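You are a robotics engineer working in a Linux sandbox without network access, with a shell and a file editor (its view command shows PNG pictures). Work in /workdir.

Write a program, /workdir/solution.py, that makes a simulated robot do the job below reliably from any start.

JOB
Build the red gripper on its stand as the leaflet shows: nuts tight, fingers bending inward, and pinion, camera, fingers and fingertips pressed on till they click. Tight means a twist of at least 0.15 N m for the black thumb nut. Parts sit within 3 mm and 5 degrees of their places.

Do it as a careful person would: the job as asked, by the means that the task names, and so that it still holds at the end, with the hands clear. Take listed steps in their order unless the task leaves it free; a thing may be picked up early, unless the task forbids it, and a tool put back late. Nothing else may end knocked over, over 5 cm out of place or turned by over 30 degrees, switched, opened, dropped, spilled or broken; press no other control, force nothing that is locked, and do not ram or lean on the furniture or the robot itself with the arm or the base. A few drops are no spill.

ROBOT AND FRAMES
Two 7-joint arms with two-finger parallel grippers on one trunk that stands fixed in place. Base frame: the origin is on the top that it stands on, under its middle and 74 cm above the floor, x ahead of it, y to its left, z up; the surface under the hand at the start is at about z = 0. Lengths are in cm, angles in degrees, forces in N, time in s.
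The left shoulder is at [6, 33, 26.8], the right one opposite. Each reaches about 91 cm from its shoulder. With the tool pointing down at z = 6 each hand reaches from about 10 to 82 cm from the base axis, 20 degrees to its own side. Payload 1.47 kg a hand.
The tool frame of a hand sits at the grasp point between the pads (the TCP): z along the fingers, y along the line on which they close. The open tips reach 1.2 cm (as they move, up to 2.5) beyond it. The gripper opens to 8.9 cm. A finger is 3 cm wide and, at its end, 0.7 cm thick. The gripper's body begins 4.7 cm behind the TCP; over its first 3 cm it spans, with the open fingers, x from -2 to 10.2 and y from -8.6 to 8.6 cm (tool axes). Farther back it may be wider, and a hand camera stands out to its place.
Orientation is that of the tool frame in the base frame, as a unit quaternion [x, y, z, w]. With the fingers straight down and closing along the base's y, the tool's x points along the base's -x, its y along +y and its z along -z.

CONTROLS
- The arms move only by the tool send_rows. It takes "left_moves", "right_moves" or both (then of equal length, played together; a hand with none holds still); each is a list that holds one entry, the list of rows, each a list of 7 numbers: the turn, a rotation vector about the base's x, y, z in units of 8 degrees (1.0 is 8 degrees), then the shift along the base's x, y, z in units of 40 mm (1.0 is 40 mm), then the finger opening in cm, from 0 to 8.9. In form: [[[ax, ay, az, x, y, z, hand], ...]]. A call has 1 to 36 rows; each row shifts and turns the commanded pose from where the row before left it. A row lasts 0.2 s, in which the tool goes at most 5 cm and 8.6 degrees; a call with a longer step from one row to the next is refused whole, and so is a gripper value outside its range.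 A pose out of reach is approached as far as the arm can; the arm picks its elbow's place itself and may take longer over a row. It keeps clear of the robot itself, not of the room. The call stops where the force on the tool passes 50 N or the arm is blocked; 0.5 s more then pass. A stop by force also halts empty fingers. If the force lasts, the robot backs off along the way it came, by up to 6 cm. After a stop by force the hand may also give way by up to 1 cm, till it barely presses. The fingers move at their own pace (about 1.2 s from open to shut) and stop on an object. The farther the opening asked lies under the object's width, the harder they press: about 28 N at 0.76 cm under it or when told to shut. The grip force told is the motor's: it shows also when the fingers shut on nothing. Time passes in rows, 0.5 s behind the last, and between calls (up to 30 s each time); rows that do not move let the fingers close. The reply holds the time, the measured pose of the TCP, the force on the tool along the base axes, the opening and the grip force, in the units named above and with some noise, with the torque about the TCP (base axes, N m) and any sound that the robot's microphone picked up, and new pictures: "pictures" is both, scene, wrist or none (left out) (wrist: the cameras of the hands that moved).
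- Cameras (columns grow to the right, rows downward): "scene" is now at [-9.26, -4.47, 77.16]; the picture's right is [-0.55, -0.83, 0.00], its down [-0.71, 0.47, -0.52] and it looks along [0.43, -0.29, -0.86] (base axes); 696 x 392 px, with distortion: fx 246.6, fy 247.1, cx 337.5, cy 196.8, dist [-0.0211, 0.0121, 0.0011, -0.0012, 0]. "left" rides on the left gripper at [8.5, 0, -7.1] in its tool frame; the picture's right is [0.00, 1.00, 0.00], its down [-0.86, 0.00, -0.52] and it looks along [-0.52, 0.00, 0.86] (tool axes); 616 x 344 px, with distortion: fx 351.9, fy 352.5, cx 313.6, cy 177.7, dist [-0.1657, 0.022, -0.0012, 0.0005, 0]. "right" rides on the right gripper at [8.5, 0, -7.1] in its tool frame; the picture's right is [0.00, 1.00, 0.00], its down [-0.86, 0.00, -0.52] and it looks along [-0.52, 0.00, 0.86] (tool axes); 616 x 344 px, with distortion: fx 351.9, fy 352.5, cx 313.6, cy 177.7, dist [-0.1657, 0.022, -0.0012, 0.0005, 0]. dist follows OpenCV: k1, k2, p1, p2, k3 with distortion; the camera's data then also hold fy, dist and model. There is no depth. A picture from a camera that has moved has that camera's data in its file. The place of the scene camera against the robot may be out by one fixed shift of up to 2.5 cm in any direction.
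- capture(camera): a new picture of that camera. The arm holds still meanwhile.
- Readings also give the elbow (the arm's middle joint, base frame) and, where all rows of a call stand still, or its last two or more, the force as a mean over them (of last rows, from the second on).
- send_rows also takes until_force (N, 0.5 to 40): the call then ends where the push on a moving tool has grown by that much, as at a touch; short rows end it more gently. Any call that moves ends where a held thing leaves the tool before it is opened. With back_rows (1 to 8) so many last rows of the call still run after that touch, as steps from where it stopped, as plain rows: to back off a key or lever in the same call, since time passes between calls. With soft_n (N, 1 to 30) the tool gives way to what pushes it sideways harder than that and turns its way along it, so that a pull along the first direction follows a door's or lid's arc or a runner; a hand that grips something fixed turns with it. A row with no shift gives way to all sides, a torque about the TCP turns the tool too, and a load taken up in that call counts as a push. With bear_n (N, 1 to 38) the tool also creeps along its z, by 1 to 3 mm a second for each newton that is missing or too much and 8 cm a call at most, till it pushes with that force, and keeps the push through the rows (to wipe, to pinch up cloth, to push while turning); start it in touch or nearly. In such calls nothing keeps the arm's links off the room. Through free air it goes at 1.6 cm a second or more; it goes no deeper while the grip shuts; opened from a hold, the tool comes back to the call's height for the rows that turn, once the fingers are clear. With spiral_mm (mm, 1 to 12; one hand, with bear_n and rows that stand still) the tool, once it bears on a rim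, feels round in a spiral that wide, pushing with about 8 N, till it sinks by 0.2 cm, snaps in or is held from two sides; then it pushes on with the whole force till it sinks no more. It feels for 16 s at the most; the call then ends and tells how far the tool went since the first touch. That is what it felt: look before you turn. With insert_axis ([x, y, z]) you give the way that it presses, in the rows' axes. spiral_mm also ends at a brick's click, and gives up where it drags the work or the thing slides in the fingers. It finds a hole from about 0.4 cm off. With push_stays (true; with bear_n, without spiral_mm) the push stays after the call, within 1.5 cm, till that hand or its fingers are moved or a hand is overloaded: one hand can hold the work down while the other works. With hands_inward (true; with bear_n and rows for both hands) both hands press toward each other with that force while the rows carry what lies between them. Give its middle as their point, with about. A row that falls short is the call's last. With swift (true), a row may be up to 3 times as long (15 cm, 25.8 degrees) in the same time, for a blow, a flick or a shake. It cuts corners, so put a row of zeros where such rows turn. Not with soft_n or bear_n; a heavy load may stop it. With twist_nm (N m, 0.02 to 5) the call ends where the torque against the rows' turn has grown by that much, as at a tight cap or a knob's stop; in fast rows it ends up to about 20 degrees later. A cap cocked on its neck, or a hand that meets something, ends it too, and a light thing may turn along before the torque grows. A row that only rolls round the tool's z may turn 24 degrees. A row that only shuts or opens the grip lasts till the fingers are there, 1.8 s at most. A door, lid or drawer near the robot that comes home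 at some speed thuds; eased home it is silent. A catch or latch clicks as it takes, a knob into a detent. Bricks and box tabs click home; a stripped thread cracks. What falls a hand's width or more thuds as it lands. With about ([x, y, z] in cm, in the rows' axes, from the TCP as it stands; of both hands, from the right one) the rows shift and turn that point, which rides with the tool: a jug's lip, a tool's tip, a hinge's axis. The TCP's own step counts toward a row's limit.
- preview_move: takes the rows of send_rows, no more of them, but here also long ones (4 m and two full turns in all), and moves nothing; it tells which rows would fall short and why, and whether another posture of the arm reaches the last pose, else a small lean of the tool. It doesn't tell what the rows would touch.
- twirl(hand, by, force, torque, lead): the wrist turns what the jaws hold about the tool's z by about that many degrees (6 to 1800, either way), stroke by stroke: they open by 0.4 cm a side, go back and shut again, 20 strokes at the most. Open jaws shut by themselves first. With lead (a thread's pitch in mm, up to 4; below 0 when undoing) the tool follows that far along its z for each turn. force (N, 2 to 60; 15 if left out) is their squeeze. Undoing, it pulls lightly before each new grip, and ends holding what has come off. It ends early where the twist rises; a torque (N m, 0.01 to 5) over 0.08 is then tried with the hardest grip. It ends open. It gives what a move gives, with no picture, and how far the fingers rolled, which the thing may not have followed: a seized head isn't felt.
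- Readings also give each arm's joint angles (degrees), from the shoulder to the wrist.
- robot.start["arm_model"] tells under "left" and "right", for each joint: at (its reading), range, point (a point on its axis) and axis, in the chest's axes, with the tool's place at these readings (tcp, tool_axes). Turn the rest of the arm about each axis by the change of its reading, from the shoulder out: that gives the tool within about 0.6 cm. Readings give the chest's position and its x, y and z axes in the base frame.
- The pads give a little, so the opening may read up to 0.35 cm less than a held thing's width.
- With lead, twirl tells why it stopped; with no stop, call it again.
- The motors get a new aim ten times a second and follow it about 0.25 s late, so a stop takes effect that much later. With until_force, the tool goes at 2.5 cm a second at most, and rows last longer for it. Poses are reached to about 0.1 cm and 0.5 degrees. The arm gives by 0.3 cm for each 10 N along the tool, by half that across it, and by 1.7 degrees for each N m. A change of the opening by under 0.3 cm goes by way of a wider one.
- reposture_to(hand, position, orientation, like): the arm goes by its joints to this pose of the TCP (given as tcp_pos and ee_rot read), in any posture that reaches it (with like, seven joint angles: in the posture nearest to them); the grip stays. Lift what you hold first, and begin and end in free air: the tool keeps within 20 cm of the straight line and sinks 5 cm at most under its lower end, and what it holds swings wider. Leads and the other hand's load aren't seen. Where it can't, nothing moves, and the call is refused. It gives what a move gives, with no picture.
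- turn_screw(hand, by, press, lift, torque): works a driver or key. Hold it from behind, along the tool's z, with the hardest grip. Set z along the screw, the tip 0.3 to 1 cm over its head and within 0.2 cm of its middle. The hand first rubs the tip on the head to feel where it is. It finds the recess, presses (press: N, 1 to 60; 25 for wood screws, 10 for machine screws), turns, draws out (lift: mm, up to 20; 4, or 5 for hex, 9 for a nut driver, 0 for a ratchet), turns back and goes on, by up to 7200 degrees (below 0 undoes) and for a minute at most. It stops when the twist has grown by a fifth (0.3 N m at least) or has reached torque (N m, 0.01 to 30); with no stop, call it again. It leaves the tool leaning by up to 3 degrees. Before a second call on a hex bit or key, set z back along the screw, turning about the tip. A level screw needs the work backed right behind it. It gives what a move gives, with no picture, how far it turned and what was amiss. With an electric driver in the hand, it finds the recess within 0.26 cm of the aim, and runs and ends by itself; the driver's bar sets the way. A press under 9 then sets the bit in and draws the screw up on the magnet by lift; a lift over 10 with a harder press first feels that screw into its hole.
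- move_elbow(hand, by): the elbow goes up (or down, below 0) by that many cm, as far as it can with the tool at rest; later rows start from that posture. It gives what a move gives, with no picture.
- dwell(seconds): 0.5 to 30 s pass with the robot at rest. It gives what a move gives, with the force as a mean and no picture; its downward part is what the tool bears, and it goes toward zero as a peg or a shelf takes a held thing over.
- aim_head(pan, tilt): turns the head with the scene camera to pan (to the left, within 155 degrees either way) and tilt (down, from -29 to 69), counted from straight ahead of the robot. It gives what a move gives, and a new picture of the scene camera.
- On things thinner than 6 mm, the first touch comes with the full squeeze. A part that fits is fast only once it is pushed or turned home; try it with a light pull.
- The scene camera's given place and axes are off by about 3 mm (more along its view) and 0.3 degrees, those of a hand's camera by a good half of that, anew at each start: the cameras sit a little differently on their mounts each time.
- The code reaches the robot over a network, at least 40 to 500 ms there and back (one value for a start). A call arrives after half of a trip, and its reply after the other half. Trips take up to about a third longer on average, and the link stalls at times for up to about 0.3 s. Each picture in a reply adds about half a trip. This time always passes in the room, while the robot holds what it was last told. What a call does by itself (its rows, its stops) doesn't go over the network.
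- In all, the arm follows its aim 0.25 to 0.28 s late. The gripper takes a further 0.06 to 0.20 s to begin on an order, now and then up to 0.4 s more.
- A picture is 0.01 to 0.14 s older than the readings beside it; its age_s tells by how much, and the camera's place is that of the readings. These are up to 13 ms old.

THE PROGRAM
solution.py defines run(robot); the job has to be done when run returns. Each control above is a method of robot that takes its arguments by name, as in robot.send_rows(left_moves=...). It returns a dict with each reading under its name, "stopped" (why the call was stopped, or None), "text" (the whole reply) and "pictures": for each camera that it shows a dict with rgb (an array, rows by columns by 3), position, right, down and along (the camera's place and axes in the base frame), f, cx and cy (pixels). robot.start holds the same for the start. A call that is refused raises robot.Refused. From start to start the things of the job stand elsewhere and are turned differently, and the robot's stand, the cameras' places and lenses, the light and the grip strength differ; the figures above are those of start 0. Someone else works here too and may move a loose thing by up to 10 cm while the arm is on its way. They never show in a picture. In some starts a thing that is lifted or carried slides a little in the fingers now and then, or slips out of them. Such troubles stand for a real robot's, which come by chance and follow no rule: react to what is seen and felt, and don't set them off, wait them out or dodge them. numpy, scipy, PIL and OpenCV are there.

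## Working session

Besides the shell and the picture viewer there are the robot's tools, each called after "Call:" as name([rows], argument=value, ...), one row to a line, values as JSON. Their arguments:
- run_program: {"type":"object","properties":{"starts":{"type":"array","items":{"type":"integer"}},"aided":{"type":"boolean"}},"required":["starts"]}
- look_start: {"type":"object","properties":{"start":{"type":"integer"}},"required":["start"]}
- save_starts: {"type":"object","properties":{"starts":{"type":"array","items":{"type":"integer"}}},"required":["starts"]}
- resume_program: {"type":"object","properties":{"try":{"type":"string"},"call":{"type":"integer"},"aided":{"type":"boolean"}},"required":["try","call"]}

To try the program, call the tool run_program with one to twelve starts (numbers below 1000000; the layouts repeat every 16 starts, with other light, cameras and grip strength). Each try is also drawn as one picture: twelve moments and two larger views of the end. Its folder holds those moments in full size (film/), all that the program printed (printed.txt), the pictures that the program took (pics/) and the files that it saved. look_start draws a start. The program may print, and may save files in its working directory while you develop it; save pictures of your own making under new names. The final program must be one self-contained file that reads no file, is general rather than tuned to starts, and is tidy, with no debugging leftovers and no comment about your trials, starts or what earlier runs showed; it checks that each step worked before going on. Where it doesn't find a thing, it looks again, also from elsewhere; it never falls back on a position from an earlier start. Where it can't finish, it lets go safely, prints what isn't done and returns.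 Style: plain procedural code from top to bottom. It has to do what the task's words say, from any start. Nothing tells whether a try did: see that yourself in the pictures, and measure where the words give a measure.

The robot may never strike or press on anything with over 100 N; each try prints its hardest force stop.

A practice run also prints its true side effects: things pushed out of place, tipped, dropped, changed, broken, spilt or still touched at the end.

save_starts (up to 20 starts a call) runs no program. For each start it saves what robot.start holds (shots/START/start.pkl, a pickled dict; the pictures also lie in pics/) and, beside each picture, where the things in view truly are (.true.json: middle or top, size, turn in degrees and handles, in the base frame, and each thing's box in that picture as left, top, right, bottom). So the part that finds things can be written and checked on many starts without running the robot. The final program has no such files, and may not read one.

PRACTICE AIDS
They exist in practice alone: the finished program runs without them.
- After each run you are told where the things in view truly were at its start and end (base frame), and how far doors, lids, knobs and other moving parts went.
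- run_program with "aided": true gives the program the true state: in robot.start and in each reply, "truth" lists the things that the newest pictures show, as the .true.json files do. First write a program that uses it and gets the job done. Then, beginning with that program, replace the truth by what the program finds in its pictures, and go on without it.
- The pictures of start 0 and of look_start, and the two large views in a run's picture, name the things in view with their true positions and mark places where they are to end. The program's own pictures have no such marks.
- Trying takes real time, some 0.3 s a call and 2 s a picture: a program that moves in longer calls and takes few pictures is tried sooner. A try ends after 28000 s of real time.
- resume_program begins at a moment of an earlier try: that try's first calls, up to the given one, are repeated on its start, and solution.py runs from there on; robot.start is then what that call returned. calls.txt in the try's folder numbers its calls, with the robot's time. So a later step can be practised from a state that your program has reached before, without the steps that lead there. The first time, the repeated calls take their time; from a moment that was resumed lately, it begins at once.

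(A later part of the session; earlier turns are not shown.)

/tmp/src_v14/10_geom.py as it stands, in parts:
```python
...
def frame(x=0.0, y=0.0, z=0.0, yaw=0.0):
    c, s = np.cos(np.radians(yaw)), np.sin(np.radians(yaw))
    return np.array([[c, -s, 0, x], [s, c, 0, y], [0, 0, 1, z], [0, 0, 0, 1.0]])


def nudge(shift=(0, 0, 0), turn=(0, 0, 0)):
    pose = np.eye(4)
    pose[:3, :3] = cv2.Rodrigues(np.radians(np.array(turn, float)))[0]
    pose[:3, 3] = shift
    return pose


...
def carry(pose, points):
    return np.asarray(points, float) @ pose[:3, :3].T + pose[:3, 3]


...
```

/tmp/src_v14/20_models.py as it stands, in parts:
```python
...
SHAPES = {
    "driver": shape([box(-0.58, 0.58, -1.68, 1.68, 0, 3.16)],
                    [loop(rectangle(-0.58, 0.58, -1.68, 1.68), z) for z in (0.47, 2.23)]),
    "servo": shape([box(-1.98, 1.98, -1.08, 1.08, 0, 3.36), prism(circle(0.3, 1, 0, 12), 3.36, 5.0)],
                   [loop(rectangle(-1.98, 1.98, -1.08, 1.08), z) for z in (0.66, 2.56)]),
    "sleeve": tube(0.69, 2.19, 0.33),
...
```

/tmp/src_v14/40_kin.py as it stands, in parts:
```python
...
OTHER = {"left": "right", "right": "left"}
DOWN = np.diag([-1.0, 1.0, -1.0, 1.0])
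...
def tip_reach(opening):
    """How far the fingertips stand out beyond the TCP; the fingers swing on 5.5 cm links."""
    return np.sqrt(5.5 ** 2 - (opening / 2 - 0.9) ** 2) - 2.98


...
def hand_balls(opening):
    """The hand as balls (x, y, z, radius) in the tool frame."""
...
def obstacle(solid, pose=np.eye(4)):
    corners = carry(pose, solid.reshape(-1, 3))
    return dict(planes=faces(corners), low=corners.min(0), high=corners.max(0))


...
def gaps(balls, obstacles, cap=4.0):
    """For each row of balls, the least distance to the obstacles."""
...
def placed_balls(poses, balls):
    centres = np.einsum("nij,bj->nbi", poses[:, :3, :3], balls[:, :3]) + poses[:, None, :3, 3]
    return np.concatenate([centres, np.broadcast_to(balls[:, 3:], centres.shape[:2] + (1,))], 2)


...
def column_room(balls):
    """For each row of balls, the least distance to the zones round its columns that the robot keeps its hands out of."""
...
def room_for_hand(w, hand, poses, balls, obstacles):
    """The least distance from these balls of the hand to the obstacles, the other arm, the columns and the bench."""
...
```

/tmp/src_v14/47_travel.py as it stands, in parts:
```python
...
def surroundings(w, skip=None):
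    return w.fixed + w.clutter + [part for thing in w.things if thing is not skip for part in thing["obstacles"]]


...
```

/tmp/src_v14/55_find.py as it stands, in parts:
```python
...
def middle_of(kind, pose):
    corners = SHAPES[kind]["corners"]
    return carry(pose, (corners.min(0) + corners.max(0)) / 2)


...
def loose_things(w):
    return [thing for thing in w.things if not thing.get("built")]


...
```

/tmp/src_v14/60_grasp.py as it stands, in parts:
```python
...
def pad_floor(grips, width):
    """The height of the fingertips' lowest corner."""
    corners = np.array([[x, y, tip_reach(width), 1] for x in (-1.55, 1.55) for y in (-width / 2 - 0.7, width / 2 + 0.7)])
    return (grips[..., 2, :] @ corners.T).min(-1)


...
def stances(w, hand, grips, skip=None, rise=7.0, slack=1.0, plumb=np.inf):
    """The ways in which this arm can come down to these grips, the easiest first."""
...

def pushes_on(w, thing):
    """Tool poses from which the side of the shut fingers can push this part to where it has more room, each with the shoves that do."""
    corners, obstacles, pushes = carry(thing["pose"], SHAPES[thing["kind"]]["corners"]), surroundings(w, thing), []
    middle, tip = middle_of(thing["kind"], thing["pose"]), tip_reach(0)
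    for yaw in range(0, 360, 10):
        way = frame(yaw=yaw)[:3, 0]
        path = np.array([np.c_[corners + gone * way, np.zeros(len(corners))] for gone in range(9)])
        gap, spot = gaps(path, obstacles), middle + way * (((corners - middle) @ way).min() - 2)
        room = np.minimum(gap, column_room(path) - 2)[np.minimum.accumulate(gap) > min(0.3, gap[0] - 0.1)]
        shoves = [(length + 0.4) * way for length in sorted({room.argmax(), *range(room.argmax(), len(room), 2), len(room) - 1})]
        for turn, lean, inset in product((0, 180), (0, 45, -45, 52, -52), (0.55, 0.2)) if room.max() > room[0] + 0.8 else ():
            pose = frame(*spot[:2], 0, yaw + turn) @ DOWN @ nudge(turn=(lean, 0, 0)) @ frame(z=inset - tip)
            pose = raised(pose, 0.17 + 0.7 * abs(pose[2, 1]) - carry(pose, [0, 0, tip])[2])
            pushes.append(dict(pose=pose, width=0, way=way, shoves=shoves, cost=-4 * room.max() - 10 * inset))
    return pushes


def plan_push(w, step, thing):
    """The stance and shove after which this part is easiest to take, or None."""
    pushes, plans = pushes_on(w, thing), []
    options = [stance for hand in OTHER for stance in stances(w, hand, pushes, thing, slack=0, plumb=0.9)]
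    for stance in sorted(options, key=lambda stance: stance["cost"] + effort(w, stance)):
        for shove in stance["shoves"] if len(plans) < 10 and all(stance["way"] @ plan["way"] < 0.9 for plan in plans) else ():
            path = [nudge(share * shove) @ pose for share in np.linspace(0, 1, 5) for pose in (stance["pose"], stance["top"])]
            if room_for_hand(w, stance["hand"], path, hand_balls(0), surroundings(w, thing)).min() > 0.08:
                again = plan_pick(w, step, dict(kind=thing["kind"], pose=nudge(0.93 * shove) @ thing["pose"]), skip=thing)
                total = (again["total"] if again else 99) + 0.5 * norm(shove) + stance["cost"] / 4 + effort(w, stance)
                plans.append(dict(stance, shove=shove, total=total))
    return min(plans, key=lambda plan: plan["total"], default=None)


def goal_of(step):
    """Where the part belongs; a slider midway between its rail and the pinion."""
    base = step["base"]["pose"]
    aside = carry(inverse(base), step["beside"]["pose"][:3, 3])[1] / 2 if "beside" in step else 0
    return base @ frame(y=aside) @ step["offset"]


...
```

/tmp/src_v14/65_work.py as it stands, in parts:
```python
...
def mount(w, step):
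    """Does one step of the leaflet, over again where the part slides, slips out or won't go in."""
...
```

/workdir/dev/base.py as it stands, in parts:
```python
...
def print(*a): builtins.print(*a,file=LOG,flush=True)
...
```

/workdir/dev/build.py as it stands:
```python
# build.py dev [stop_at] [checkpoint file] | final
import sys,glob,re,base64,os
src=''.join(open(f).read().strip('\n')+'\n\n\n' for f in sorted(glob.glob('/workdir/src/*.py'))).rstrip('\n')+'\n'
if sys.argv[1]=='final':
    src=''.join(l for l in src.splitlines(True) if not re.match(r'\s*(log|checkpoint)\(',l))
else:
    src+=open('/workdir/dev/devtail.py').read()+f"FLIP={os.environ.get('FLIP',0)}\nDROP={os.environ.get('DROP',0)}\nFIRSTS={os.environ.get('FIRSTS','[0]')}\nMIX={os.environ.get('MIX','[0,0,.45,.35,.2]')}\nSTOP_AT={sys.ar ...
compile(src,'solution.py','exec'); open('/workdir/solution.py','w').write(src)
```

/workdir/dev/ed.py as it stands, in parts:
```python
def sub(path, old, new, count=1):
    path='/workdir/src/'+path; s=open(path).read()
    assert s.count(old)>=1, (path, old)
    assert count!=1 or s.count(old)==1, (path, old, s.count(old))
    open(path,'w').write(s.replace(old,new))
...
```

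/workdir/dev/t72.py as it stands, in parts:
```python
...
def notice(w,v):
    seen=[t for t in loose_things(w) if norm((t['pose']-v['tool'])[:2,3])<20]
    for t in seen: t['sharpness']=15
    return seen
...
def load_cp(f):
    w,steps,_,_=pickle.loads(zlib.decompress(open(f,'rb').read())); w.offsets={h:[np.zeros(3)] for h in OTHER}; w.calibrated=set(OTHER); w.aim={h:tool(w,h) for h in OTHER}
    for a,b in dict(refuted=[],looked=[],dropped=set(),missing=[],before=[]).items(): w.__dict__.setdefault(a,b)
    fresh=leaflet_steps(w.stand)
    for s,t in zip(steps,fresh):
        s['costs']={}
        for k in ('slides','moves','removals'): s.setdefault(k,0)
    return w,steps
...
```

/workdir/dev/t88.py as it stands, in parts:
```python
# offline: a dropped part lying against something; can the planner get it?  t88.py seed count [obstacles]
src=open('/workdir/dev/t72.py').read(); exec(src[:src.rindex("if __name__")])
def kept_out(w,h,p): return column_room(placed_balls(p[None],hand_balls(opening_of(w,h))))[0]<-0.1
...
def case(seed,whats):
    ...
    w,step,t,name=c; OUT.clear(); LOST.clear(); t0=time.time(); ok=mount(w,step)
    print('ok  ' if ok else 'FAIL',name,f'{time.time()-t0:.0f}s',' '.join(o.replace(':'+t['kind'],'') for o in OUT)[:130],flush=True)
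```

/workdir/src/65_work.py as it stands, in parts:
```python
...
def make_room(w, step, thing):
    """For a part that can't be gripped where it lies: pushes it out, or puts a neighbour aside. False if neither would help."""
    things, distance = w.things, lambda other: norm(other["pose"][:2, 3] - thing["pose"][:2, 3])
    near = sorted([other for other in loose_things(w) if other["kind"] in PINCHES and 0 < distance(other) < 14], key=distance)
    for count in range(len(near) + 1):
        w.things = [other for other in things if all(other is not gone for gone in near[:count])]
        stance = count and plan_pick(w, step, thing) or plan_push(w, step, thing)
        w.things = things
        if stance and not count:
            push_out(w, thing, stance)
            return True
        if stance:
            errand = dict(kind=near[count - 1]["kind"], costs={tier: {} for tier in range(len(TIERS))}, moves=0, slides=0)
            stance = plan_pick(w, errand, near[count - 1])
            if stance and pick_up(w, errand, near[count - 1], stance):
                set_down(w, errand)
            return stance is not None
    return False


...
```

```bash
cd /workdir; cat > /tmp/e1.py <<'EOF'
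exec(open('/workdir/dev/ed.py').read())
s=open('/workdir/src/60_grasp.py').read()
a=s.index("def pushes_on"); b=s.index("def plan_push")
new='''def pushes_on(w, thing, holds):
    """Tool poses from which the shut fingers can push this part to where it has more room, each with the shoves that do.

    holds lists how the hand may be turned, rolled and leant, and how far it may keep to a side."""
    corners, obstacles, pushes = carry(thing["pose"], SHAPES[thing["kind"]]["corners"]), surroundings(w, thing), []
    middle, holds = middle_of(thing["kind"], thing["pose"]) * [1, 1, 0], np.array(list(product(*holds)))
    poses = np.array([frame(0, aside, 0, turn) @ DOWN @ nudge(turn=(0, lean, 0)) @ nudge(turn=(roll, 0, 0)) @ frame(z=-tip_reach(0))
                      for turn, roll, lean, aside in holds])
    poses[:, 2, 3] += 0.17 - pad_floor(poses, 0)
    balls = placed_balls(poses, hand_balls(0))
    low = balls[..., 2] - balls[..., 3] < corners[:, 2].max()
    lowest = np.where(low & (balls[..., 2] < 0.9), balls[..., 1], np.nan)
    poses[:, 1, 3] += holds[:, 3] - np.nan_to_num((np.nanmin(lowest, 1, initial=9) + np.nanmax(lowest, 1, initial=-9)) / 2)
    poses[:, 0, 3] -= np.where(low, balls[..., 0] + balls[..., 3], -9).max(1) + 0.4
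    for yaw in range(0, 360, 10):
        way = frame(yaw=yaw)[:3, 0]
        path = np.array([np.c_[corners + gone * way, np.zeros(len(corners))] for gone in range(9)])
        gap, spot = gaps(path, obstacles), frame(*middle + way * ((corners - middle) @ way).min(), yaw)
        room = np.minimum(gap, column_room(path) - 2)[np.minimum.accumulate(gap) > min(0.3, gap[0] - 0.1)]
        shoves = [(length + 0.4) * way for length in sorted({room.argmax(), *range(room.argmax(), len(room), 2), len(room) - 1})]
        for pose, hold in zip(spot @ poses, holds) if room.max() > room[0] + 0.8 else ():
            pushes.append(dict(pose=pose, width=0, way=way, shoves=shoves, cost=-4 * room.max() + 8 * abs(hold[3])))
    return pushes


'''
open('/tmp/new_push.py','w').write(new)
EOF
python3 /tmp/e1.py; cat > dev/t90.py <<'EOF'
# which holds reach the hard spots?
src=open('/workdir/dev/t88.py').read(); exec(src[:src.rindex("if __name__")]); exec(open('/tmp/new_push.py').read())
from collections import Counter
for seed in map(int,sys.argv[1].split(',')):
    w,step,t,name=case(seed,['mast','column','leaflet','stand']); t0=time.time()
    holds=((0,90,180,270),(0,25,-25,45,-45,55,-55),(0,30,-30,50,-50),(0,0.5,-0.5))
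    H=list(product(*holds)); P=pushes_on(w,t,holds)
    for k,p in enumerate(P): p['h']=H[k%len(H)]
    poses=np.array([p['pose'] for p in P]).reshape(-1,4,4)
    print(name,len(P)//len(H),'ways')
    if not len(P): continue
    r=room_for_hand(w,'left',poses,hand_balls(0),surroundings(w,t)); print('   room',(r>.08).sum(),r.max().round(2))
    O=[s for h in OTHER for s in stances(w,h,P,t,slack=0,plumb=.9)]
    print('   stances',len(O),f'{time.time()-t0:.0f}s',Counter(s['h'] for s in O).most_common(10),flush=True)
EOF
(timeout 300 python3 dev/t90.py 36,40,44,60,110 > /tmp/a1.txt 2>&1 &  timeout 300 python3 dev/t90.py 37,85,97,105,109 > /tmp/a2.txt 2>&1; wait); cat /tmp/a1.txt /tmp/a2.txt
```

```text
36 223 mast pinion [5.8 0.9] tilt 0 gap 0.02 19 ways
   room 10 0.39
   stances 9 13s [((0, 55, 30, 0.5), 4), ((180, -45, 30, 0.5), 2), ((0, 45, -30, 0.5), 2), ((180, -25, 50, 0.5), 1)]
40 236 mast nut [ 2.6 -5.8] tilt 0 gap 0.4 20 ways
   room 315 1.56
   stances 269 11s [((180, -45, -30, 0), 7), ((180, -45, -30, 0.5), 7), ((0, 55, 50, 0), 7), ((0, 55, 50, 0.5), 7), ((180, -45, -30, -0.5), 7), ((180, -55, 50, 0.5), 6), ((180, -45, 50, 0.5), 6), ((180, -55, 30, 0.5), 6), ((180, -45, 30, 0.5), 6), ((0, 45, -30, 0.5), 6)]
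44 222 mast nut [-2.4  5.5] tilt 180 gap 0.02 21 ways
   room 231 1.56
   stances 189 16s [((0, -45, 50, 0), 7), ((0, -45, 50, 0.5), 7), ((0, -45, 50, -0.5), 7), ((180, -45, -30, 0.5), 6), ((270, 45, 50, -0.5), 6), ((0, -45, 30, -0.5), 6), ((270, 55, 50, -0.5), 5), ((180, -45, -30, 0), 5), ((180, -55, 30, 0.5), 5), ((180, -55, 50, 0.5), 5)]
60 226 mast sleeve [-2.5  5.3] tilt 90 gap 0.02 20 ways
   room 158 1.05
   stances 161 11s [((270, 55, 50, -0.5), 6), ((0, -55, 50, 0), 6), ((0, -55, 50, 0.5), 6), ((0, -55, 30, -0.5), 6), ((0, -45, 30, -0.5), 6), ((0, -45, 50, -0.5), 6), ((0, -55, 50, -0.5), 6), ((270, 55, 50, 0), 5), ((0, -55, 30, 0), 5), ((270, 55, 50, 0.5), 5)]
110 240 leaflet nut [ 49.7 -48.3] tilt 62 gap 0.02 17 ways
   room 27 0.31
   stances 19 4s [((180, 25, -30, -0.5), 1), ((180, 25, 0, -0.5), 1), ((0, -25, 0, -0.5), 1), ((0, 25, 0, 0.5), 1), ((180, 55, 50, -0.5), 1), ((180, 45, 50, -0.5), 1), ((180, -25, 50, 0.5), 1), ((180, -25, -30, 0.5), 1), ((270, -45, 50, -0.5), 1), ((180, 45, 30, -0.5), 1)]
37 236 column sleeve [14.2 32.8] tilt 90 gap 0.9 22 ways
   room 97 1.06
   stances 77 11s [((180, -45, -30, 0.5), 6), ((0, 55, 50, 0), 5), ((180, 45, -30, 0), 5), ((0, 55, 50, 0.5), 5), ((0, 55, 50, -0.5), 5), ((180, 45, -30, -0.5), 5), ((180, -45, -30, 0), 4), ((0, -55, 30, -0.5), 4), ((180, 45, 0, -0.5), 4), ((0, -45, 0, -0.5), 4)]
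85 220 column nut [11.2 27.5] tilt 180 gap 0.02 20 ways
   room 97 1.56
   stances 112 11s [((180, 45, -30, -0.5), 11), ((180, 45, -30, 0), 10), ((180, 45, -30, 0.5), 10), ((180, -45, -30, 0.5), 8), ((180, -45, -30, 0), 6), ((180, -45, -30, -0.5), 6), ((0, -55, 30, 0), 6), ((0, -55, 30, -0.5), 6), ((0, -55, 30, 0.5), 6), ((0, -55, 50, 0), 4)]
97 235 column sleeve [10.1 38.8] tilt 0 gap 0.02 23 ways
   room 150 1.56
   stances 119 9s [((180, 45, -30, -0.5), 7), ((180, 45, -30, 0), 6), ((180, -45, -30, 0), 6), ((180, 45, -30, 0.5), 6), ((180, -45, -30, 0.5), 6), ((180, -45, -30, -0.5), 6), ((0, -55, 50, 0), 5), ((0, -55, 50, -0.5), 5), ((0, 55, 50, 0.5), 5), ((0, -55, 50, 0.5), 5)]
105 234 column sleeve [11.9 28.9] tilt 90 gap 0.02 19 ways
   room 28 1.05
   stances 28 11s [((180, -45, -30, 0), 9), ((180, -45, -30, -0.5), 8), ((180, -45, -30, 0.5), 7), ((180, 45, -30, -0.5), 2), ((0, -55, 30, -0.5), 2)]
109 230 column nut [ 13.  -35.7] tilt 90 gap 0.02 19 ways
   room 56 1.56
   stances 41 10s [((180, 45, -30, 0), 6), ((180, 45, -30, -0.5), 6), ((180, 45, -30, 0.5), 6), ((0, -55, 50, -0.5), 5), ((0, -55, 50, 0), 4), ((0, -55, 50, 0.5), 4), ((0, -45, 50, -0.5), 4), ((0, -45, 50, 0), 3), ((0, -45, 50, 0.5), 3)]
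```

```bash
cd /workdir; cat > /tmp/e1.py <<'EOF'
exec(open('/workdir/dev/ed.py').read())
s=open('/workdir/src/60_grasp.py').read()
a=s.index("def pushes_on"); b=s.index("def plan_push")
new='''def pushes_on(w, thing, leans):
    """Tool poses from which the edge of the shut fingers can push this part to where it has more room, each with the shoves that do."""
    corners, obstacles, pushes = carry(thing["pose"], SHAPES[thing["kind"]]["corners"]), surroundings(w, thing), []
    middle = middle_of(thing["kind"], thing["pose"]) * [1, 1, 0]
    holds = list(product((0, 180), leans, (0, 45, -45, 53, -53), (0, 0.3, -0.3, 0.55, -0.55)))
    poses = np.array([frame(yaw=turn) @ DOWN @ nudge(turn=(0, lean, 0)) @ nudge(turn=(roll, 0, 0)) for turn, lean, roll, _ in holds])
    poses[:, 2, 3] = 0.17 - pad_floor(poses, 0)
    for pose, balls, hold in zip(poses, placed_balls(poses, hand_balls(0)), holds):
        low = balls[balls[:, 2] - balls[:, 3] < min(corners[:, 2].max(), 1.2)]
        front = low[low[:, 0] + low[:, 3] > (low[:, 0] + low[:, 3]).max() - 0.2]
        pose[:2, 3] -= (low[:, 0] + low[:, 3]).max() + 0.4, front[:, 1].mean() - hold[3]
    for yaw in range(0, 360, 10):
        way = frame(yaw=yaw)[:3, 0]
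        path = np.array([np.c_[corners + gone * way, np.zeros(len(corners))] for gone in range(9)])
        gap, spot = gaps(path, obstacles), frame(*middle + way * ((corners - middle) @ way).min(), yaw)
        room = np.minimum(gap, column_room(path) - 2)[np.minimum.accumulate(gap) > min(0.3, gap[0] - 0.1)]
        shoves = [(length + 0.4) * way for length in sorted({room.argmax(), *range(room.argmax(), len(room), 2), len(room) - 1})]
        for pose, (_, lean, _, aside) in zip(spot @ poses, holds) if room.max() > room[0] + 0.8 else ():
            pushes.append(dict(pose=pose, width=0, way=way, shoves=shoves, cost=abs(lean) / 10 + 10 * abs(aside) - 4 * room.max() - 5))
    return pushes


'''
s=s[:a]+new+s[b:]
s=s.replace('''    pushes, plans = pushes_on(w, thing), []
    options = [stance for hand in OTHER for stance in stances(w, hand, pushes, thing, slack=0, plumb=0.9)]
''','''    pushes, plans = pushes_on(w, thing, (0, 30, -30, 50)), []
    own = [obstacle(solid, thing["pose"]) for solid in SHAPES[thing["kind"]]["solids"]]
    options = [stance for hand in OTHER for stance in stances(w, hand, pushes, thing, slack=0, plumb=0.9)
               if gaps(placed_balls(stance["pose"][None], hand_balls(0)), own)[0] > 0.1]
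''')
open('/workdir/src/60_grasp.py','w').write(s)
EOF
python3 /tmp/e1.py; python3 dev/build.py dev; (timeout 280 python3 dev/t88.py 36,40,44,60,110 0 > /tmp/a1.txt 2>&1 &  timeout 280 python3 dev/t88.py 37,85,97,105,109 0 > /tmp/a2.txt 2>&1; wait); cat /tmp/a1.txt /tmp/a2.txt; grep -l "^ *[0-9.]* *push" runs/03[168]*/log.txt; grep -h " push " runs/03[168]*/log.txt | cut -c1-200
```

```text
ok   36 223 mast pinion [5.8 0.9] tilt 0 gap 0.02 61s set down:finger push8.4
ok   40 236 mast nut [ 2.6 -5.8] tilt 0 gap 0.4 35s push8.4 set down
ok   44 222 mast nut [-2.4  5.5] tilt 180 gap 0.02 53s push8.4 set down refound set down refound
ok   60 226 mast sleeve [-2.5  5.3] tilt 90 gap 0.02 11s push8.4 set down
FAIL 110 240 leaflet nut [ 49.7 -48.3] tilt 62 gap 0.02 12s no pick no pick LOOKFOR
ok   37 236 column sleeve [14.2 32.8] tilt 90 gap 0.9 16s push8.4 set down
FAIL 85 220 column nut [11.2 27.5] tilt 180 gap 0.02 35s no pick no pick LOOKFOR
FAIL 97 235 column sleeve [10.1 38.8] tilt 0 gap 0.02 32s no pick no pick LOOKFOR
FAIL 105 234 column sleeve [11.9 28.9] tilt 90 gap 0.02 36s no pick no pick LOOKFOR
FAIL 109 230 column nut [ 13.  -35.7] tilt 90 gap 0.02 25s no pick no pick LOOKFOR
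2058 #707 push fingertip right [ 10.308 -40.53 ] [-6.435 -5.399  0.   ] [-0.507  0.604 -0.616] [-46   8   0 158   3  65 -89] 0.326
1535 #675 push pinion left [10.212 26.12 ] [7.288 1.285 0.   ] [-0.123  0.696 -0.707] [ 80  -2   0 166   0  60 -90] 0.085
1786 #509 push fingertip right [ 10.208 -40.486] [-6.435 -5.399  0.   ] [-0.507  0.604 -0.616] [-46   8   0 159   3  65  91] 0.236
521 #244 push pinion right [-0.112 -6.661] [ 4.677 -2.7    0.   ] [ 0.354  0.612 -0.707] [ 132   -2    0  168  -93   42 -110] 0.231
539 #250 push pinion right [-0.112 -6.661] [ 4.677 -2.7    0.   ] [ 0.354  0.612 -0.707] [ 132   -2    0  168  -93   42 -110] 0.231
550 #254 push pinion left [-0.112 -6.661] [ 4.677 -2.7    0.   ] [ 0.354  0.612 -0.707] [ 73  53  45  95 -34  96 -78] 0.231
581 #259 push pinion left [-0.112 -6.661] [ 4.677 -2.7    0.   ] [ 0.354  0.612 -0.707] [ 73  53  45  95 -34  96 -78] 0.231
581 #259 push pinion left [-0.112 -6.661] [ 6.014 -2.189  0.   ] [ 0.27   0.74  -0.616] [ 74  61  45  82 -31 106 108] 0.334
581 #259 push pinion right [-0.112 -6.661] [ 4.677 -2.7    0.   ] [ 0.354  0.612 -0.707] [ 132   -2    0  168  -93   42 -110] 0.231
639 #268 push pinion right [-0.112 -6.661] [ 4.677 -2.7    0.   ] [ 0.354  0.612 -0.707] [ 132   -2    0  168  -93   42 -110] 0.231
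651 #272 push pinion left [-0.112 -6.661] [ 4.677 -2.7    0.   ] [ 0.354  0.612 -0.707] [ 73  53  45  95 -34  96 -78] 0.231
681 #276 push pinion left [-0.112 -6.661] [ 6.014 -2.189  0.   ] [ 0.27   0.74  -0.616] [ 74  61  45  82 -31 106 108] 0.334
681 #276 push pinion left [-0.112 -6.661] [ 4.677 -2.7    0.   ] [ 0.354  0.612 -0.707] [ 73  53  45  95 -34  96 -78] 0.231
681 #276 push pinion left [-0.112 -6.661] [ 6.014 -2.189  0.   ] [ 0.27   0.74  -0.616] [ 74  61  45  82 -31 106 108] 0.334
681 #276 push pinion right [-0.112 -6.661] [ 4.677 -2.7    0.   ] [ 0.354  0.612 -0.707] [ 132   -2    0  168  -93   42 -110] 0.231
738 #285 push pinion right [-0.112 -6.661] [ 4.677 -2.7    0.   ] [ 0.354  0.612 -0.707] [ 132   -2    0  168  -93   42 -110] 0.231
749 #289 push pinion left [-0.112 -6.661] [ 4.677 -2.7    0.   ] [ 0.354  0.612 -0.707] [ 73  53  45  95 -34  96 -78] 0.231
775 #293 push pinion left [-0.112 -6.661] [ 6.014 -2.189  0.   ] [ 0.27   0.74  -0.616] [ 74  61  45  82 -31 106 108] 0.334
775 #293 push pinion left [-0.112 -6.661] [ 4.677 -2.7    0.   ] [ 0.354  0.612 -0.707] [ 73  53  45  95 -34  96 -78] 0.231
775 #293 push pinion left [-0.112 -6.661] [ 6.014 -2.189  0.   ] [ 0.27   0.74  -0.616] [ 74  61  45  82 -31 106 108] 0.334
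775 #293 push pinion right [-0.112 -6.661] [ 4.677 -2.7    0.   ] [ 0.354  0.612 -0.707] [ 132   -2    0  168  -93   42 -110] 0.231
832 #302 push pinion right [-0.112 -6.661] [ 4.677 -2.7    0.   ] [ 0.354  0.612 -0.707] [ 132   -2    0  168  -93   42 -110] 0.231
844 #306 push pinion left [-0.112 -6.661] [ 4.677 -2.7    0.   ] [ 0.354  0.612 -0.707] [ 73  53  45  95 -34  96 -78] 0.231
873 #310 push pinion left [-0.112 -6.661] [ 6.014 -2.189  0.   ] [ 0.27   0.74  -0.616] [ 74  61  45  82 -31 106 108] 0.334
873 #310 push pinion left [-0.112 -6.661] [ 4.677 -2.7    0.   ] [ 0.354  0.612 -0.707] [ 73  53  45  95 -34  96 -78] 0.231
873 #310 push pinion left [-0.112 -6.661] [ 6.014 -2.189  0.   ] [ 0.27   0.74  -0.616] [ 74  61  45  82 -31 106 108] 0.334
873 #310 push pinion right [-0.112 -6.661] [ 4.677 -2.7    0.   ] [ 0.354  0.612 -0.707] [ 132   -2    0  168  -93   42 -110] 0.231
930 #319 push pinion right [-0.112 -6.661] [ 4.677 -2.7    0.   ] [ 0.354  0.612 -0.707] [ 132   -2    0  168  -93   42 -110] 0.231
941 #323 push pinion left [-0.112 -6.661] [ 4.677 -2.7    0.   ] [ 0.354  0.612 -0.707] [ 73  53  45  95 -34  96 -78] 0.231
970 #327 push pinion left [-0.112 -6.661] [ 6.014 -2.189  0.   ] [ 0.27   0.74  -0.616] [ 74  61  45  82 -31 106 108] 0.334
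970 #327 push pinion left [-0.112 -6.661] [ 4.677 -2.7    0.   ] [ 0.354  0.612 -0.707] [ 73  53  45  95 -34  96 -78] 0.231
970 #327 push pinion left [-0.112 -6.661] [ 6.014 -2.189  0.   ] [ 0.27   0.74  -0.616] [ 74  61  45  82 -31 106 108] 0.334
970 #327 push pinion right [-0.112 -6.661] [ 4.677 -2.7    0.   ] [ 0.354  0.612 -0.707] [ 132   -2    0  168  -93   42 -110] 0.231
1027 #336 push pinion right [-0.112 -6.661] [ 4.677 -2.7    0.   ] [ 0.354  0.612 -0.707] [ 132   -2    0  168  -93   42 -110] 0.231
1038 #340 push pinion left [-0.112 -6.661] [ 4.677 -2.7    0.   ] [ 0.354  0.612 -0.707] [ 73  53  45  95 -34  96 -78] 0.231
1066 #344 push pinion left [-0.112 -6.661] [ 6.014 -2.189  0.   ] [ 0.27   0.74  -0.616] [ 74  61  45  82 -31 106 108] 0.334
1066 #344 push pinion left [-0.112 -6.661] [ 4.677 -2.7    0.   ] [ 0.354  0.612 -0.707] [ 73  53  45  95 -34  96 -78] 0.231
1066 #344 push pinion left [-0.112 -6.661] [ 6.014 -2.189  0.   ] [ 0.27   0.74  -0.616] [ 74  61  45  82 -31 106 108] 0.334
1066 #344 push pinion right [-0.112 -6.661] [ 4.677 -2.7    0.   ] [ 0.354  0.612 -0.707] [132  -2   0 168 -93  42  70] 0.231
1096 #345 push pinion left [-0.112 -6.661] [ 4.677 -2.7    0.   ] [ 0.354  0.612 -0.707] [ 73  53  45  95 -34  96 -78] 0.231
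1116 #346 push pinion left [-0.112 -6.661] [ 6.014 -2.189  0.   ] [ 0.27   0.74  -0.616] [ 74  61  45  82 -31 106 108] 0.334
1116 #346 push pinion right [-0.112 -6.661] [ 4.677 -2.7    0.   ] [ 0.354  0.612 -0.707] [132  -2   0 168 -93  42  70] 0.231
1139 #347 push pinion left [-0.112 -6.661] [ 4.677 -2.7    0.   ] [ 0.354  0.612 -0.707] [ 73  53  45  95 -34  96 -78] 0.231
1154 #348 push pinion left [-0.112 -6.661] [ 6.014 -2.189  0.   ] [ 0.27   0.74  -0.616] [ 74  61  45  82 -31 106 108] 0.334
1154 #348 push pinion right [-0.112 -6.661] [ 4.677 -2.7    0.   ] [ 0.354  0.612 -0.707] [132  -2   0 168 -93  42  70] 0.231
1176 #349 push pinion left [-0.112 -6.661] [ 4.677 -2.7    0.   ] [ 0.354  0.612 -0.707] [ 73  53  45  95 -34  96 -78] 0.231
1192 #350 push pinion left [-0.112 -6.661] [ 6.014 -2.189  0.   ] [ 0.27   0.74  -0.616] [ 74  61  45  82 -31 106 108] 0.334
1192 #350 push pinion right [-0.112 -6.661] [ 4.677 -2.7    0.   ] [ 0.354  0.612 -0.707] [132  -2   0 168 -93  42  70] 0.231
1216 #351 push pinion left [-0.112 -6.661] [ 4.677 -2.7    0.   ] [ 0.354  0.612 -0.707] [ 73  53  45  95 -34  96 -78] 0.231
1234 #352 push pinion left [-0.112 -6.661] [ 6.014 -2.189  0.   ] [ 0.27   0.74  -0.616] [ 74  61  45  82 -31 106 108] 0.334
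1234 #352 push pinion right [-0.112 -6.661] [ 4.677 -2.7    0.   ] [ 0.354  0.612 -0.707] [132  -2   0 168 -93  42  70] 0.231
636 #264 push pinion left [10.267 26.098] [7.288 1.285 0.   ] [-0.123  0.696 -0.707] [ 80  -2   0 166   0  60 -90] 0.117
1388 #440 push nut right [-7.034 -6.046] [ 1.7   -2.944  0.   ] [ 0.682  0.394 -0.616] [145  19   0 141 -54  62  70] 0.334
```

```bash
cd /workdir; python3 - <<'EOF'
exec(open('/workdir/dev/ed.py').read())
sub('60_grasp.py','''        low = balls[balls[:, 2] - balls[:, 3] < min(corners[:, 2].max(), 1.2)]
        front = low[low[:, 0] + low[:, 3] > (low[:, 0] + low[:, 3]).max() - 0.2]
        pose[:2, 3] -= (low[:, 0] + low[:, 3]).max() + 0.4, front[:, 1].mean() - hold[3]
''','''        front = (balls[:, 0] + balls[:, 3])[balls[:, 2] - balls[:, 3] < corners[:, 2].max()].max()
        pose[:2, 3] -= front + 0.4, np.median(balls[balls[:, 2] < balls[:, 2].min() + 0.25, 1]) - hold[3]
''')
EOF
python3 dev/build.py dev; cat > dev/t90.py <<'EOF'
# which holds reach the hard spots?
src=open('/workdir/dev/t88.py').read(); exec(src[:src.rindex("if __name__")])
for seed in map(int,sys.argv[1].split(',')):
    w,step,t,name=case(seed,['mast','column','leaflet','stand']); t0=time.time()
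    P=pushes_on(w,t,(0,30,-30,50)); own=[obstacle(solid, t["pose"]) for solid in SHAPES[t["kind"]]["solids"]]
    O=[s for h in OTHER for s in stances(w,h,P,t,slack=0,plumb=.9)]
    G=[gaps(placed_balls(s["pose"][None], hand_balls(0)), own)[0] for s in O]
    print(name,len(P),len(O),np.round(G,2)[:8],f'{time.time()-t0:.0f}s')
    p=plan_push(w,step,t); print('   ',p and (p['shove'],p['pose'][:3,2],p['total'],p['room']),f'{time.time()-t0:.0f}s',flush=True)
EOF
(timeout 200 python3 dev/t90.py 85,97,110 > /tmp/a1.txt 2>&1 &  timeout 200 python3 dev/t90.py 105,109,36 > /tmp/a2.txt 2>&1; wait); cat /tmp/a1.txt /tmp/a2.txt
```

```text
85 220 column nut [11.2 27.5] tilt 180 gap 0.02 4000 273 [4. 4. 4. 4. 4. 4. 4. 4.] 9s
    (array([7.9, 2.9, 0. ]), array([-0.6,  0.6, -0.5]), np.float64(57.11998084097018), np.float64(0.12975271928022947)) 26s
97 235 column sleeve [10.1 38.8] tilt 0 gap 0.02 4600 313 [4. 4. 4. 4. 4. 4. 4. 4.] 5s
    (array([ 7.9, -2.9,  0. ]), array([-0.6, -0.6, -0.5]), np.float64(23.97797045756981), np.float64(0.12975271928022947)) 22s
110 240 leaflet nut [ 49.7 -48.3] tilt 62 gap 0.02 3400 7 [0.9 0.9 1.1 0.9 2.3 0.9 1.1] 2s
    None 4s
105 234 column sleeve [11.9 28.9] tilt 90 gap 0.02 3800 64 [4. 4. 4. 4. 4. 4. 4. 4.] 7s
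    None 13s
109 230 column nut [ 13.  -35.7] tilt 90 gap 0.02 3800 105 [4. 4. 4. 4. 4. 4. 4. 4.] 7s
    None 13s
36 223 mast pinion [5.8 0.9] tilt 0 gap 0.02 3800 58 [4.  0.4 1.8 4.  4.  0.4 0.5 0.4] 6s
    None 12s
```

```bash
cd /workdir; python3 - <<'EOF'
exec(open('/workdir/dev/ed.py').read())
sub('60_grasp.py','''    for pose, balls, hold in zip(poses, placed_balls(poses, hand_balls(0)), holds):
        front = (balls[:, 0] + balls[:, 3])[balls[:, 2] - balls[:, 3] < corners[:, 2].max()].max()
        pose[:2, 3] -= front + 0.4, np.median(balls[balls[:, 2] < balls[:, 2].min() + 0.25, 1]) - hold[3]
''','''    for pose, pads, hold in zip(poses, placed_balls(poses, hand_balls(0)[hand_balls(0)[:, 3] < 0.4]), holds):
        low = pads[pads[:, 2] < max(corners[:, 2].max(), pads[:, 2].min() + 0.01)]
        front = low[low[:, 0] > low[:, 0].max() - 0.05]
        pose[:2, 3] -= front[:, 0].max() + 0.75, front[front[:, 2] < front[:, 2].min() + 0.1, 1].mean() - hold[3]
''')
sub('60_grasp.py','def pushes_on(w, thing, leans):','def pushes_on(w, thing):')
sub('60_grasp.py','product((0, 180), leans, (0, 45','product((0, 180), (0, 30, -30, 50), (0, 45')
sub('60_grasp.py','pushes_on(w, thing, (0, 30, -30, 50)), []','pushes_on(w, thing), []')
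EOF
python3 dev/build.py dev; sed -i 's/pushes_on(w,t,(0,30,-30,50))/pushes_on(w,t)/' dev/t90.py
R=$(grep -l "push pinion left \[10.2" runs/03[68]*/log.txt | head -1); D=$(dirname $R); echo $D
(timeout 100 python3 dev/t90.py 85,97,40,44 > /tmp/a1.txt 2>&1 &  (V=1 timeout 60 python3 dev/t72.py $(ls $D/cp7_*):7:7 | grep -a "push\|calls"; timeout 50 python3 dev/t90.py 36,60) > /tmp/a2.txt 2>&1; wait); cat /tmp/a1.txt /tmp/a2.txt
```

```text
runs/038_start235
85 220 column nut [11.2 27.5] tilt 180 gap 0.02 4000 38 [0.4 0.4 0.4 0.4 0.4 0.4 0.4 0.4] 6s
    None 13s
97 235 column sleeve [10.1 38.8] tilt 0 gap 0.02 4600 24 [0.4 0.4 0.4 0.4 0.4 0.4 0.4 0.4] 4s
    (array([ 7.3, -4.2,  0. ]), array([-0.4, -0.7, -0.6]), np.float64(26.668259620120264), np.float64(0.09031861324205909)) 17s
40 236 mast nut [ 2.6 -5.8] tilt 0 gap 0.4 4000 169 [-0.1  0.  -0.1  0.1  0.1  0.1  0.1  0. ] 4s
    (array([-6.4, -5.4,  0. ]), array([-0.9,  0.3, -0.4]), np.float64(19.301987931906304), np.float64(0.45332554644442286)) 19s
44 222 mast nut [-2.4  5.5] tilt 180 gap 0.02 4200 169 [0.4 0.4 0.4 0.4 0.4 0.4 0.4 0.4] 7s
    (array([7.3, 4.2, 0. ]), array([ 0.4, -0.6, -0.7]), np.float64(62.56383038098189), np.float64(0.3404383703846244)) 25s
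36 223 mast pinion [5.8 0.9] tilt 0 gap 0.02 3800 18 [0.5 0.5 0.5 0.5 0.2 0.3 0.2 0. ] 6s
    None 11s
60 226 mast sleeve [-2.5  5.3] tilt 90 gap 0.02 4000 192 [0.4 0.5 0.5 0.4 0.4 0.4 0.5 0.5] 5s
    (array([7.3, 4.2, 0. ]), array([ 0.4, -0.6, -0.7]), np.float64(43.0302409097034), np.float64(0.31247601820213805)) 14s
```

```bash
cd /workdir; cat > dev/t91.py <<'EOF'
src=open('/workdir/dev/t72.py').read(); exec(src[:src.rindex("if __name__")])
np.set_printoptions(precision=2)
old=open('/tmp/src_v14/60_grasp.py').read(); old=old[old.index('def pushes_on'):old.index('def goal_of')].replace('pushes_on','pushes_old').replace('plan_push','plan_old'); exec(old)
_pp=plan_push
class Done(BaseException): pass
def plan_push(w,step,t):
    t0=time.time(); a=_pp(w,step,t); t1=time.time(); b=plan_old(w,step,t)
    for n,p in (('new',a),('old',b)): print(n,p and (p['pose'][:3,3],p['pose'][:3,2],p['shove'],round(p['total'],1),round(p['room'],3)),f'{t1-t0:.0f}s',flush=True)
    return a
def push_out(*a): raise Done
w,steps=load_cp(glob.glob(f'/workdir/runs/{sys.argv[1]}/cp7_*')[0])
for t in loose_things(w): t['sharpness']=15
try: mount(w,steps[7])
except Done: pass
EOF
A=$(grep -l "push pinion left \[10.2" runs/03[168]*/log.txt | xargs -n1 dirname | xargs -n1 basename); echo $A; for r in $A; do timeout 90 python3 dev/t91.py $r > /tmp/r_$r.txt 2>&1 & done; wait; for r in $A; do cat /tmp/r_$r.txt; done
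```

```text
031_start219 038_start235
new None 6s
old None 6s
new (array([12.75, 25.83,  2.87]), array([-0.05,  0.79, -0.61]), array([-7.27, -4.2 ,  0.  ]), np.float64(31.5), np.float64(0.19)) 11s
old None 11s
new (array([12.75, 25.83,  2.87]), array([-0.05,  0.79, -0.61]), array([-7.27, -4.2 ,  0.  ]), np.float64(31.4), np.float64(0.19)) 12s
old None 12s
new None 8s
old None 8s
new (array([12.74, 25.66,  2.87]), array([-0.05,  0.79, -0.61]), array([-7.27, -4.2 ,  0.  ]), np.float64(30.9), np.float64(0.235)) 14s
old None 14s
new (array([12.74, 25.66,  2.87]), array([-0.05,  0.79, -0.61]), array([-7.27, -4.2 ,  0.  ]), np.float64(30.9), np.float64(0.235)) 14s
old None 14s
```

```bash
cd /workdir; python3 - <<'EOF'
exec(open('/workdir/dev/ed.py').read())
sub('60_grasp.py','def pushes_on(w, thing):','def pushes_on(w, thing, leans):')
sub('60_grasp.py','product((0, 180), (0, 30, -30, 50), (0, 45, -45, 53, -53), (0, 0.3, -0.3, 0.55, -0.55))','product((0, 180), leans, (0, 45, -45, 52, -52), (0.05, -0.05, 0.3, -0.3))')
sub('60_grasp.py','pushes_on(w, thing), []','pushes_on(w, thing, leans), []')
sub('60_grasp.py','def plan_push(w, step, thing):','def plan_push(w, step, thing, leans):')
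sub('60_grasp.py','cost=abs(lean) / 10 + 10 * abs(aside) - 4 * room.max() - 5','cost=abs(lean) / 10 + 14 * abs(aside) - 4 * room.max() - 6')
sub(W,'for count in range(len(near) + 1):','for leans, count in product([(0,), (30, -30, 50)], range(len(near) + 1)):')
sub(W,'or plan_push(w, step, thing)','or plan_push(w, step, thing, leans)')
EOF
python3 dev/build.py dev; sed -i 's/def plan_push(w,step,t):/def plan_push(w,step,t,l):/; s/a=_pp(w,step,t)/a=_pp(w,step,t,l)/' dev/t91.py
A="031_start219 038_start235"; for r in $A; do timeout 90 python3 dev/t91.py $r > /tmp/r_$r.txt 2>&1 & done; wait; for r in $A; do cat /tmp/r_$r.txt; done
```

```text
new None 1s
old None 1s
new None 2s
old None 2s
new None 2s
old None 2s
new None 2s
old None 2s
new (array([12.75, 25.83,  2.87]), array([-0.05,  0.79, -0.61]), array([-7.27, -4.2 ,  0.  ]), np.float64(31.6), np.float64(0.19)) 4s
old None 4s
new None 2s
old None 2s
new None 2s
old None 2s
new (array([12.75, 25.83,  2.87]), array([-0.05,  0.79, -0.61]), array([-7.27, -4.2 ,  0.  ]), np.float64(31.4), np.float64(0.19)) 4s
old None 4s
new None 1s
old None 1s
new None 2s
old None 2s
new (array([ 7.6 , 24.25,  2.39]), array([-0.12,  0.7 , -0.71]), array([7.29, 1.28, 0.  ]), np.float64(29.7), np.float64(0.137)) 2s
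old (array([ 7.61, 24.23,  2.39]), array([-0.12,  0.7 , -0.71]), array([7.29, 1.28, 0.  ]), np.float64(29.6), np.float64(0.151)) 2s
new None 1s
old None 1s
new (array([ 7.6 , 24.25,  2.39]), array([-0.12,  0.7 , -0.71]), array([7.29, 1.28, 0.  ]), np.float64(30.8), np.float64(0.137)) 2s
old (array([ 7.61, 24.23,  2.39]), array([-0.12,  0.7 , -0.71]), array([7.29, 1.28, 0.  ]), np.float64(30.7), np.float64(0.151)) 2s
```

```bash
cd /workdir; cp -r src /tmp/src_v15; python3 dev/build.py final && python3 dev/lint.py | tail -8; python3 dev/build.py dev; python3 -c "import ast;ast.parse(open('solution.py').read())"; tail -30 solution.py | head -40
```

```text
keys never read []
long lines [(505, 142), (769, 142)]
2674 lines
        if _follow_leg(w, hand, start, middle, None, limit): _drop(w, 'carry'); start = middle
    return _follow_leg(w, hand, start, end, pose, limit)
def bring(w, step):
    stance = _bring(w, step)
    if stance and w.held and _PLAN[0] == 'aside':
        hand = w.held['hand']; glide(w, hand, nudge((*_DICE[0].uniform(-2.5, 2.5, 2), 1), (0, 0, _DICE[0].uniform(-0, 0))) @ w.aim[hand])
    if stance and w.held and _PLAN[0] in ('stand', 'aside'): _drop(w, _PLAN[0])
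    return stance
def line_up(w, step):
    seat = _line_up(w, step)
    if seat is not None and w.held and _PLAN[0] == 'low': _drop(w, 'low')
    return seat
def screw_on(w, hand): return True if DROP else _screw_on(w, hand)
_look2 = look
def look(w, hand):
    v = _look2(w, hand)
    if w.read.get('truth') and w.dropped: print(_N[0], 'TRUTH', w.read['truth'], file=_CALLS, flush=True)
    if DROP and w.read['time'] - _T0[0] > 450 and _T0[0]: log('TOO LONG'); raise SystemExit
    return v
_mount2 = mount
def mount(w, step):
    if FLIP and step['kind'] == 'pinion' and fetch(w, step):
        w.dropped.add('pinion'); w.held['in_hand'] = turned_over('pinion', w.held['in_hand']); set_down(w, step); log('FLIPPED')
    return _mount2(w, step)
FLIP=0
DROP=0
FIRSTS=[0]
MIX=[0,0,.45,.35,.2]
STOP_AT=99
RESUME=None
```

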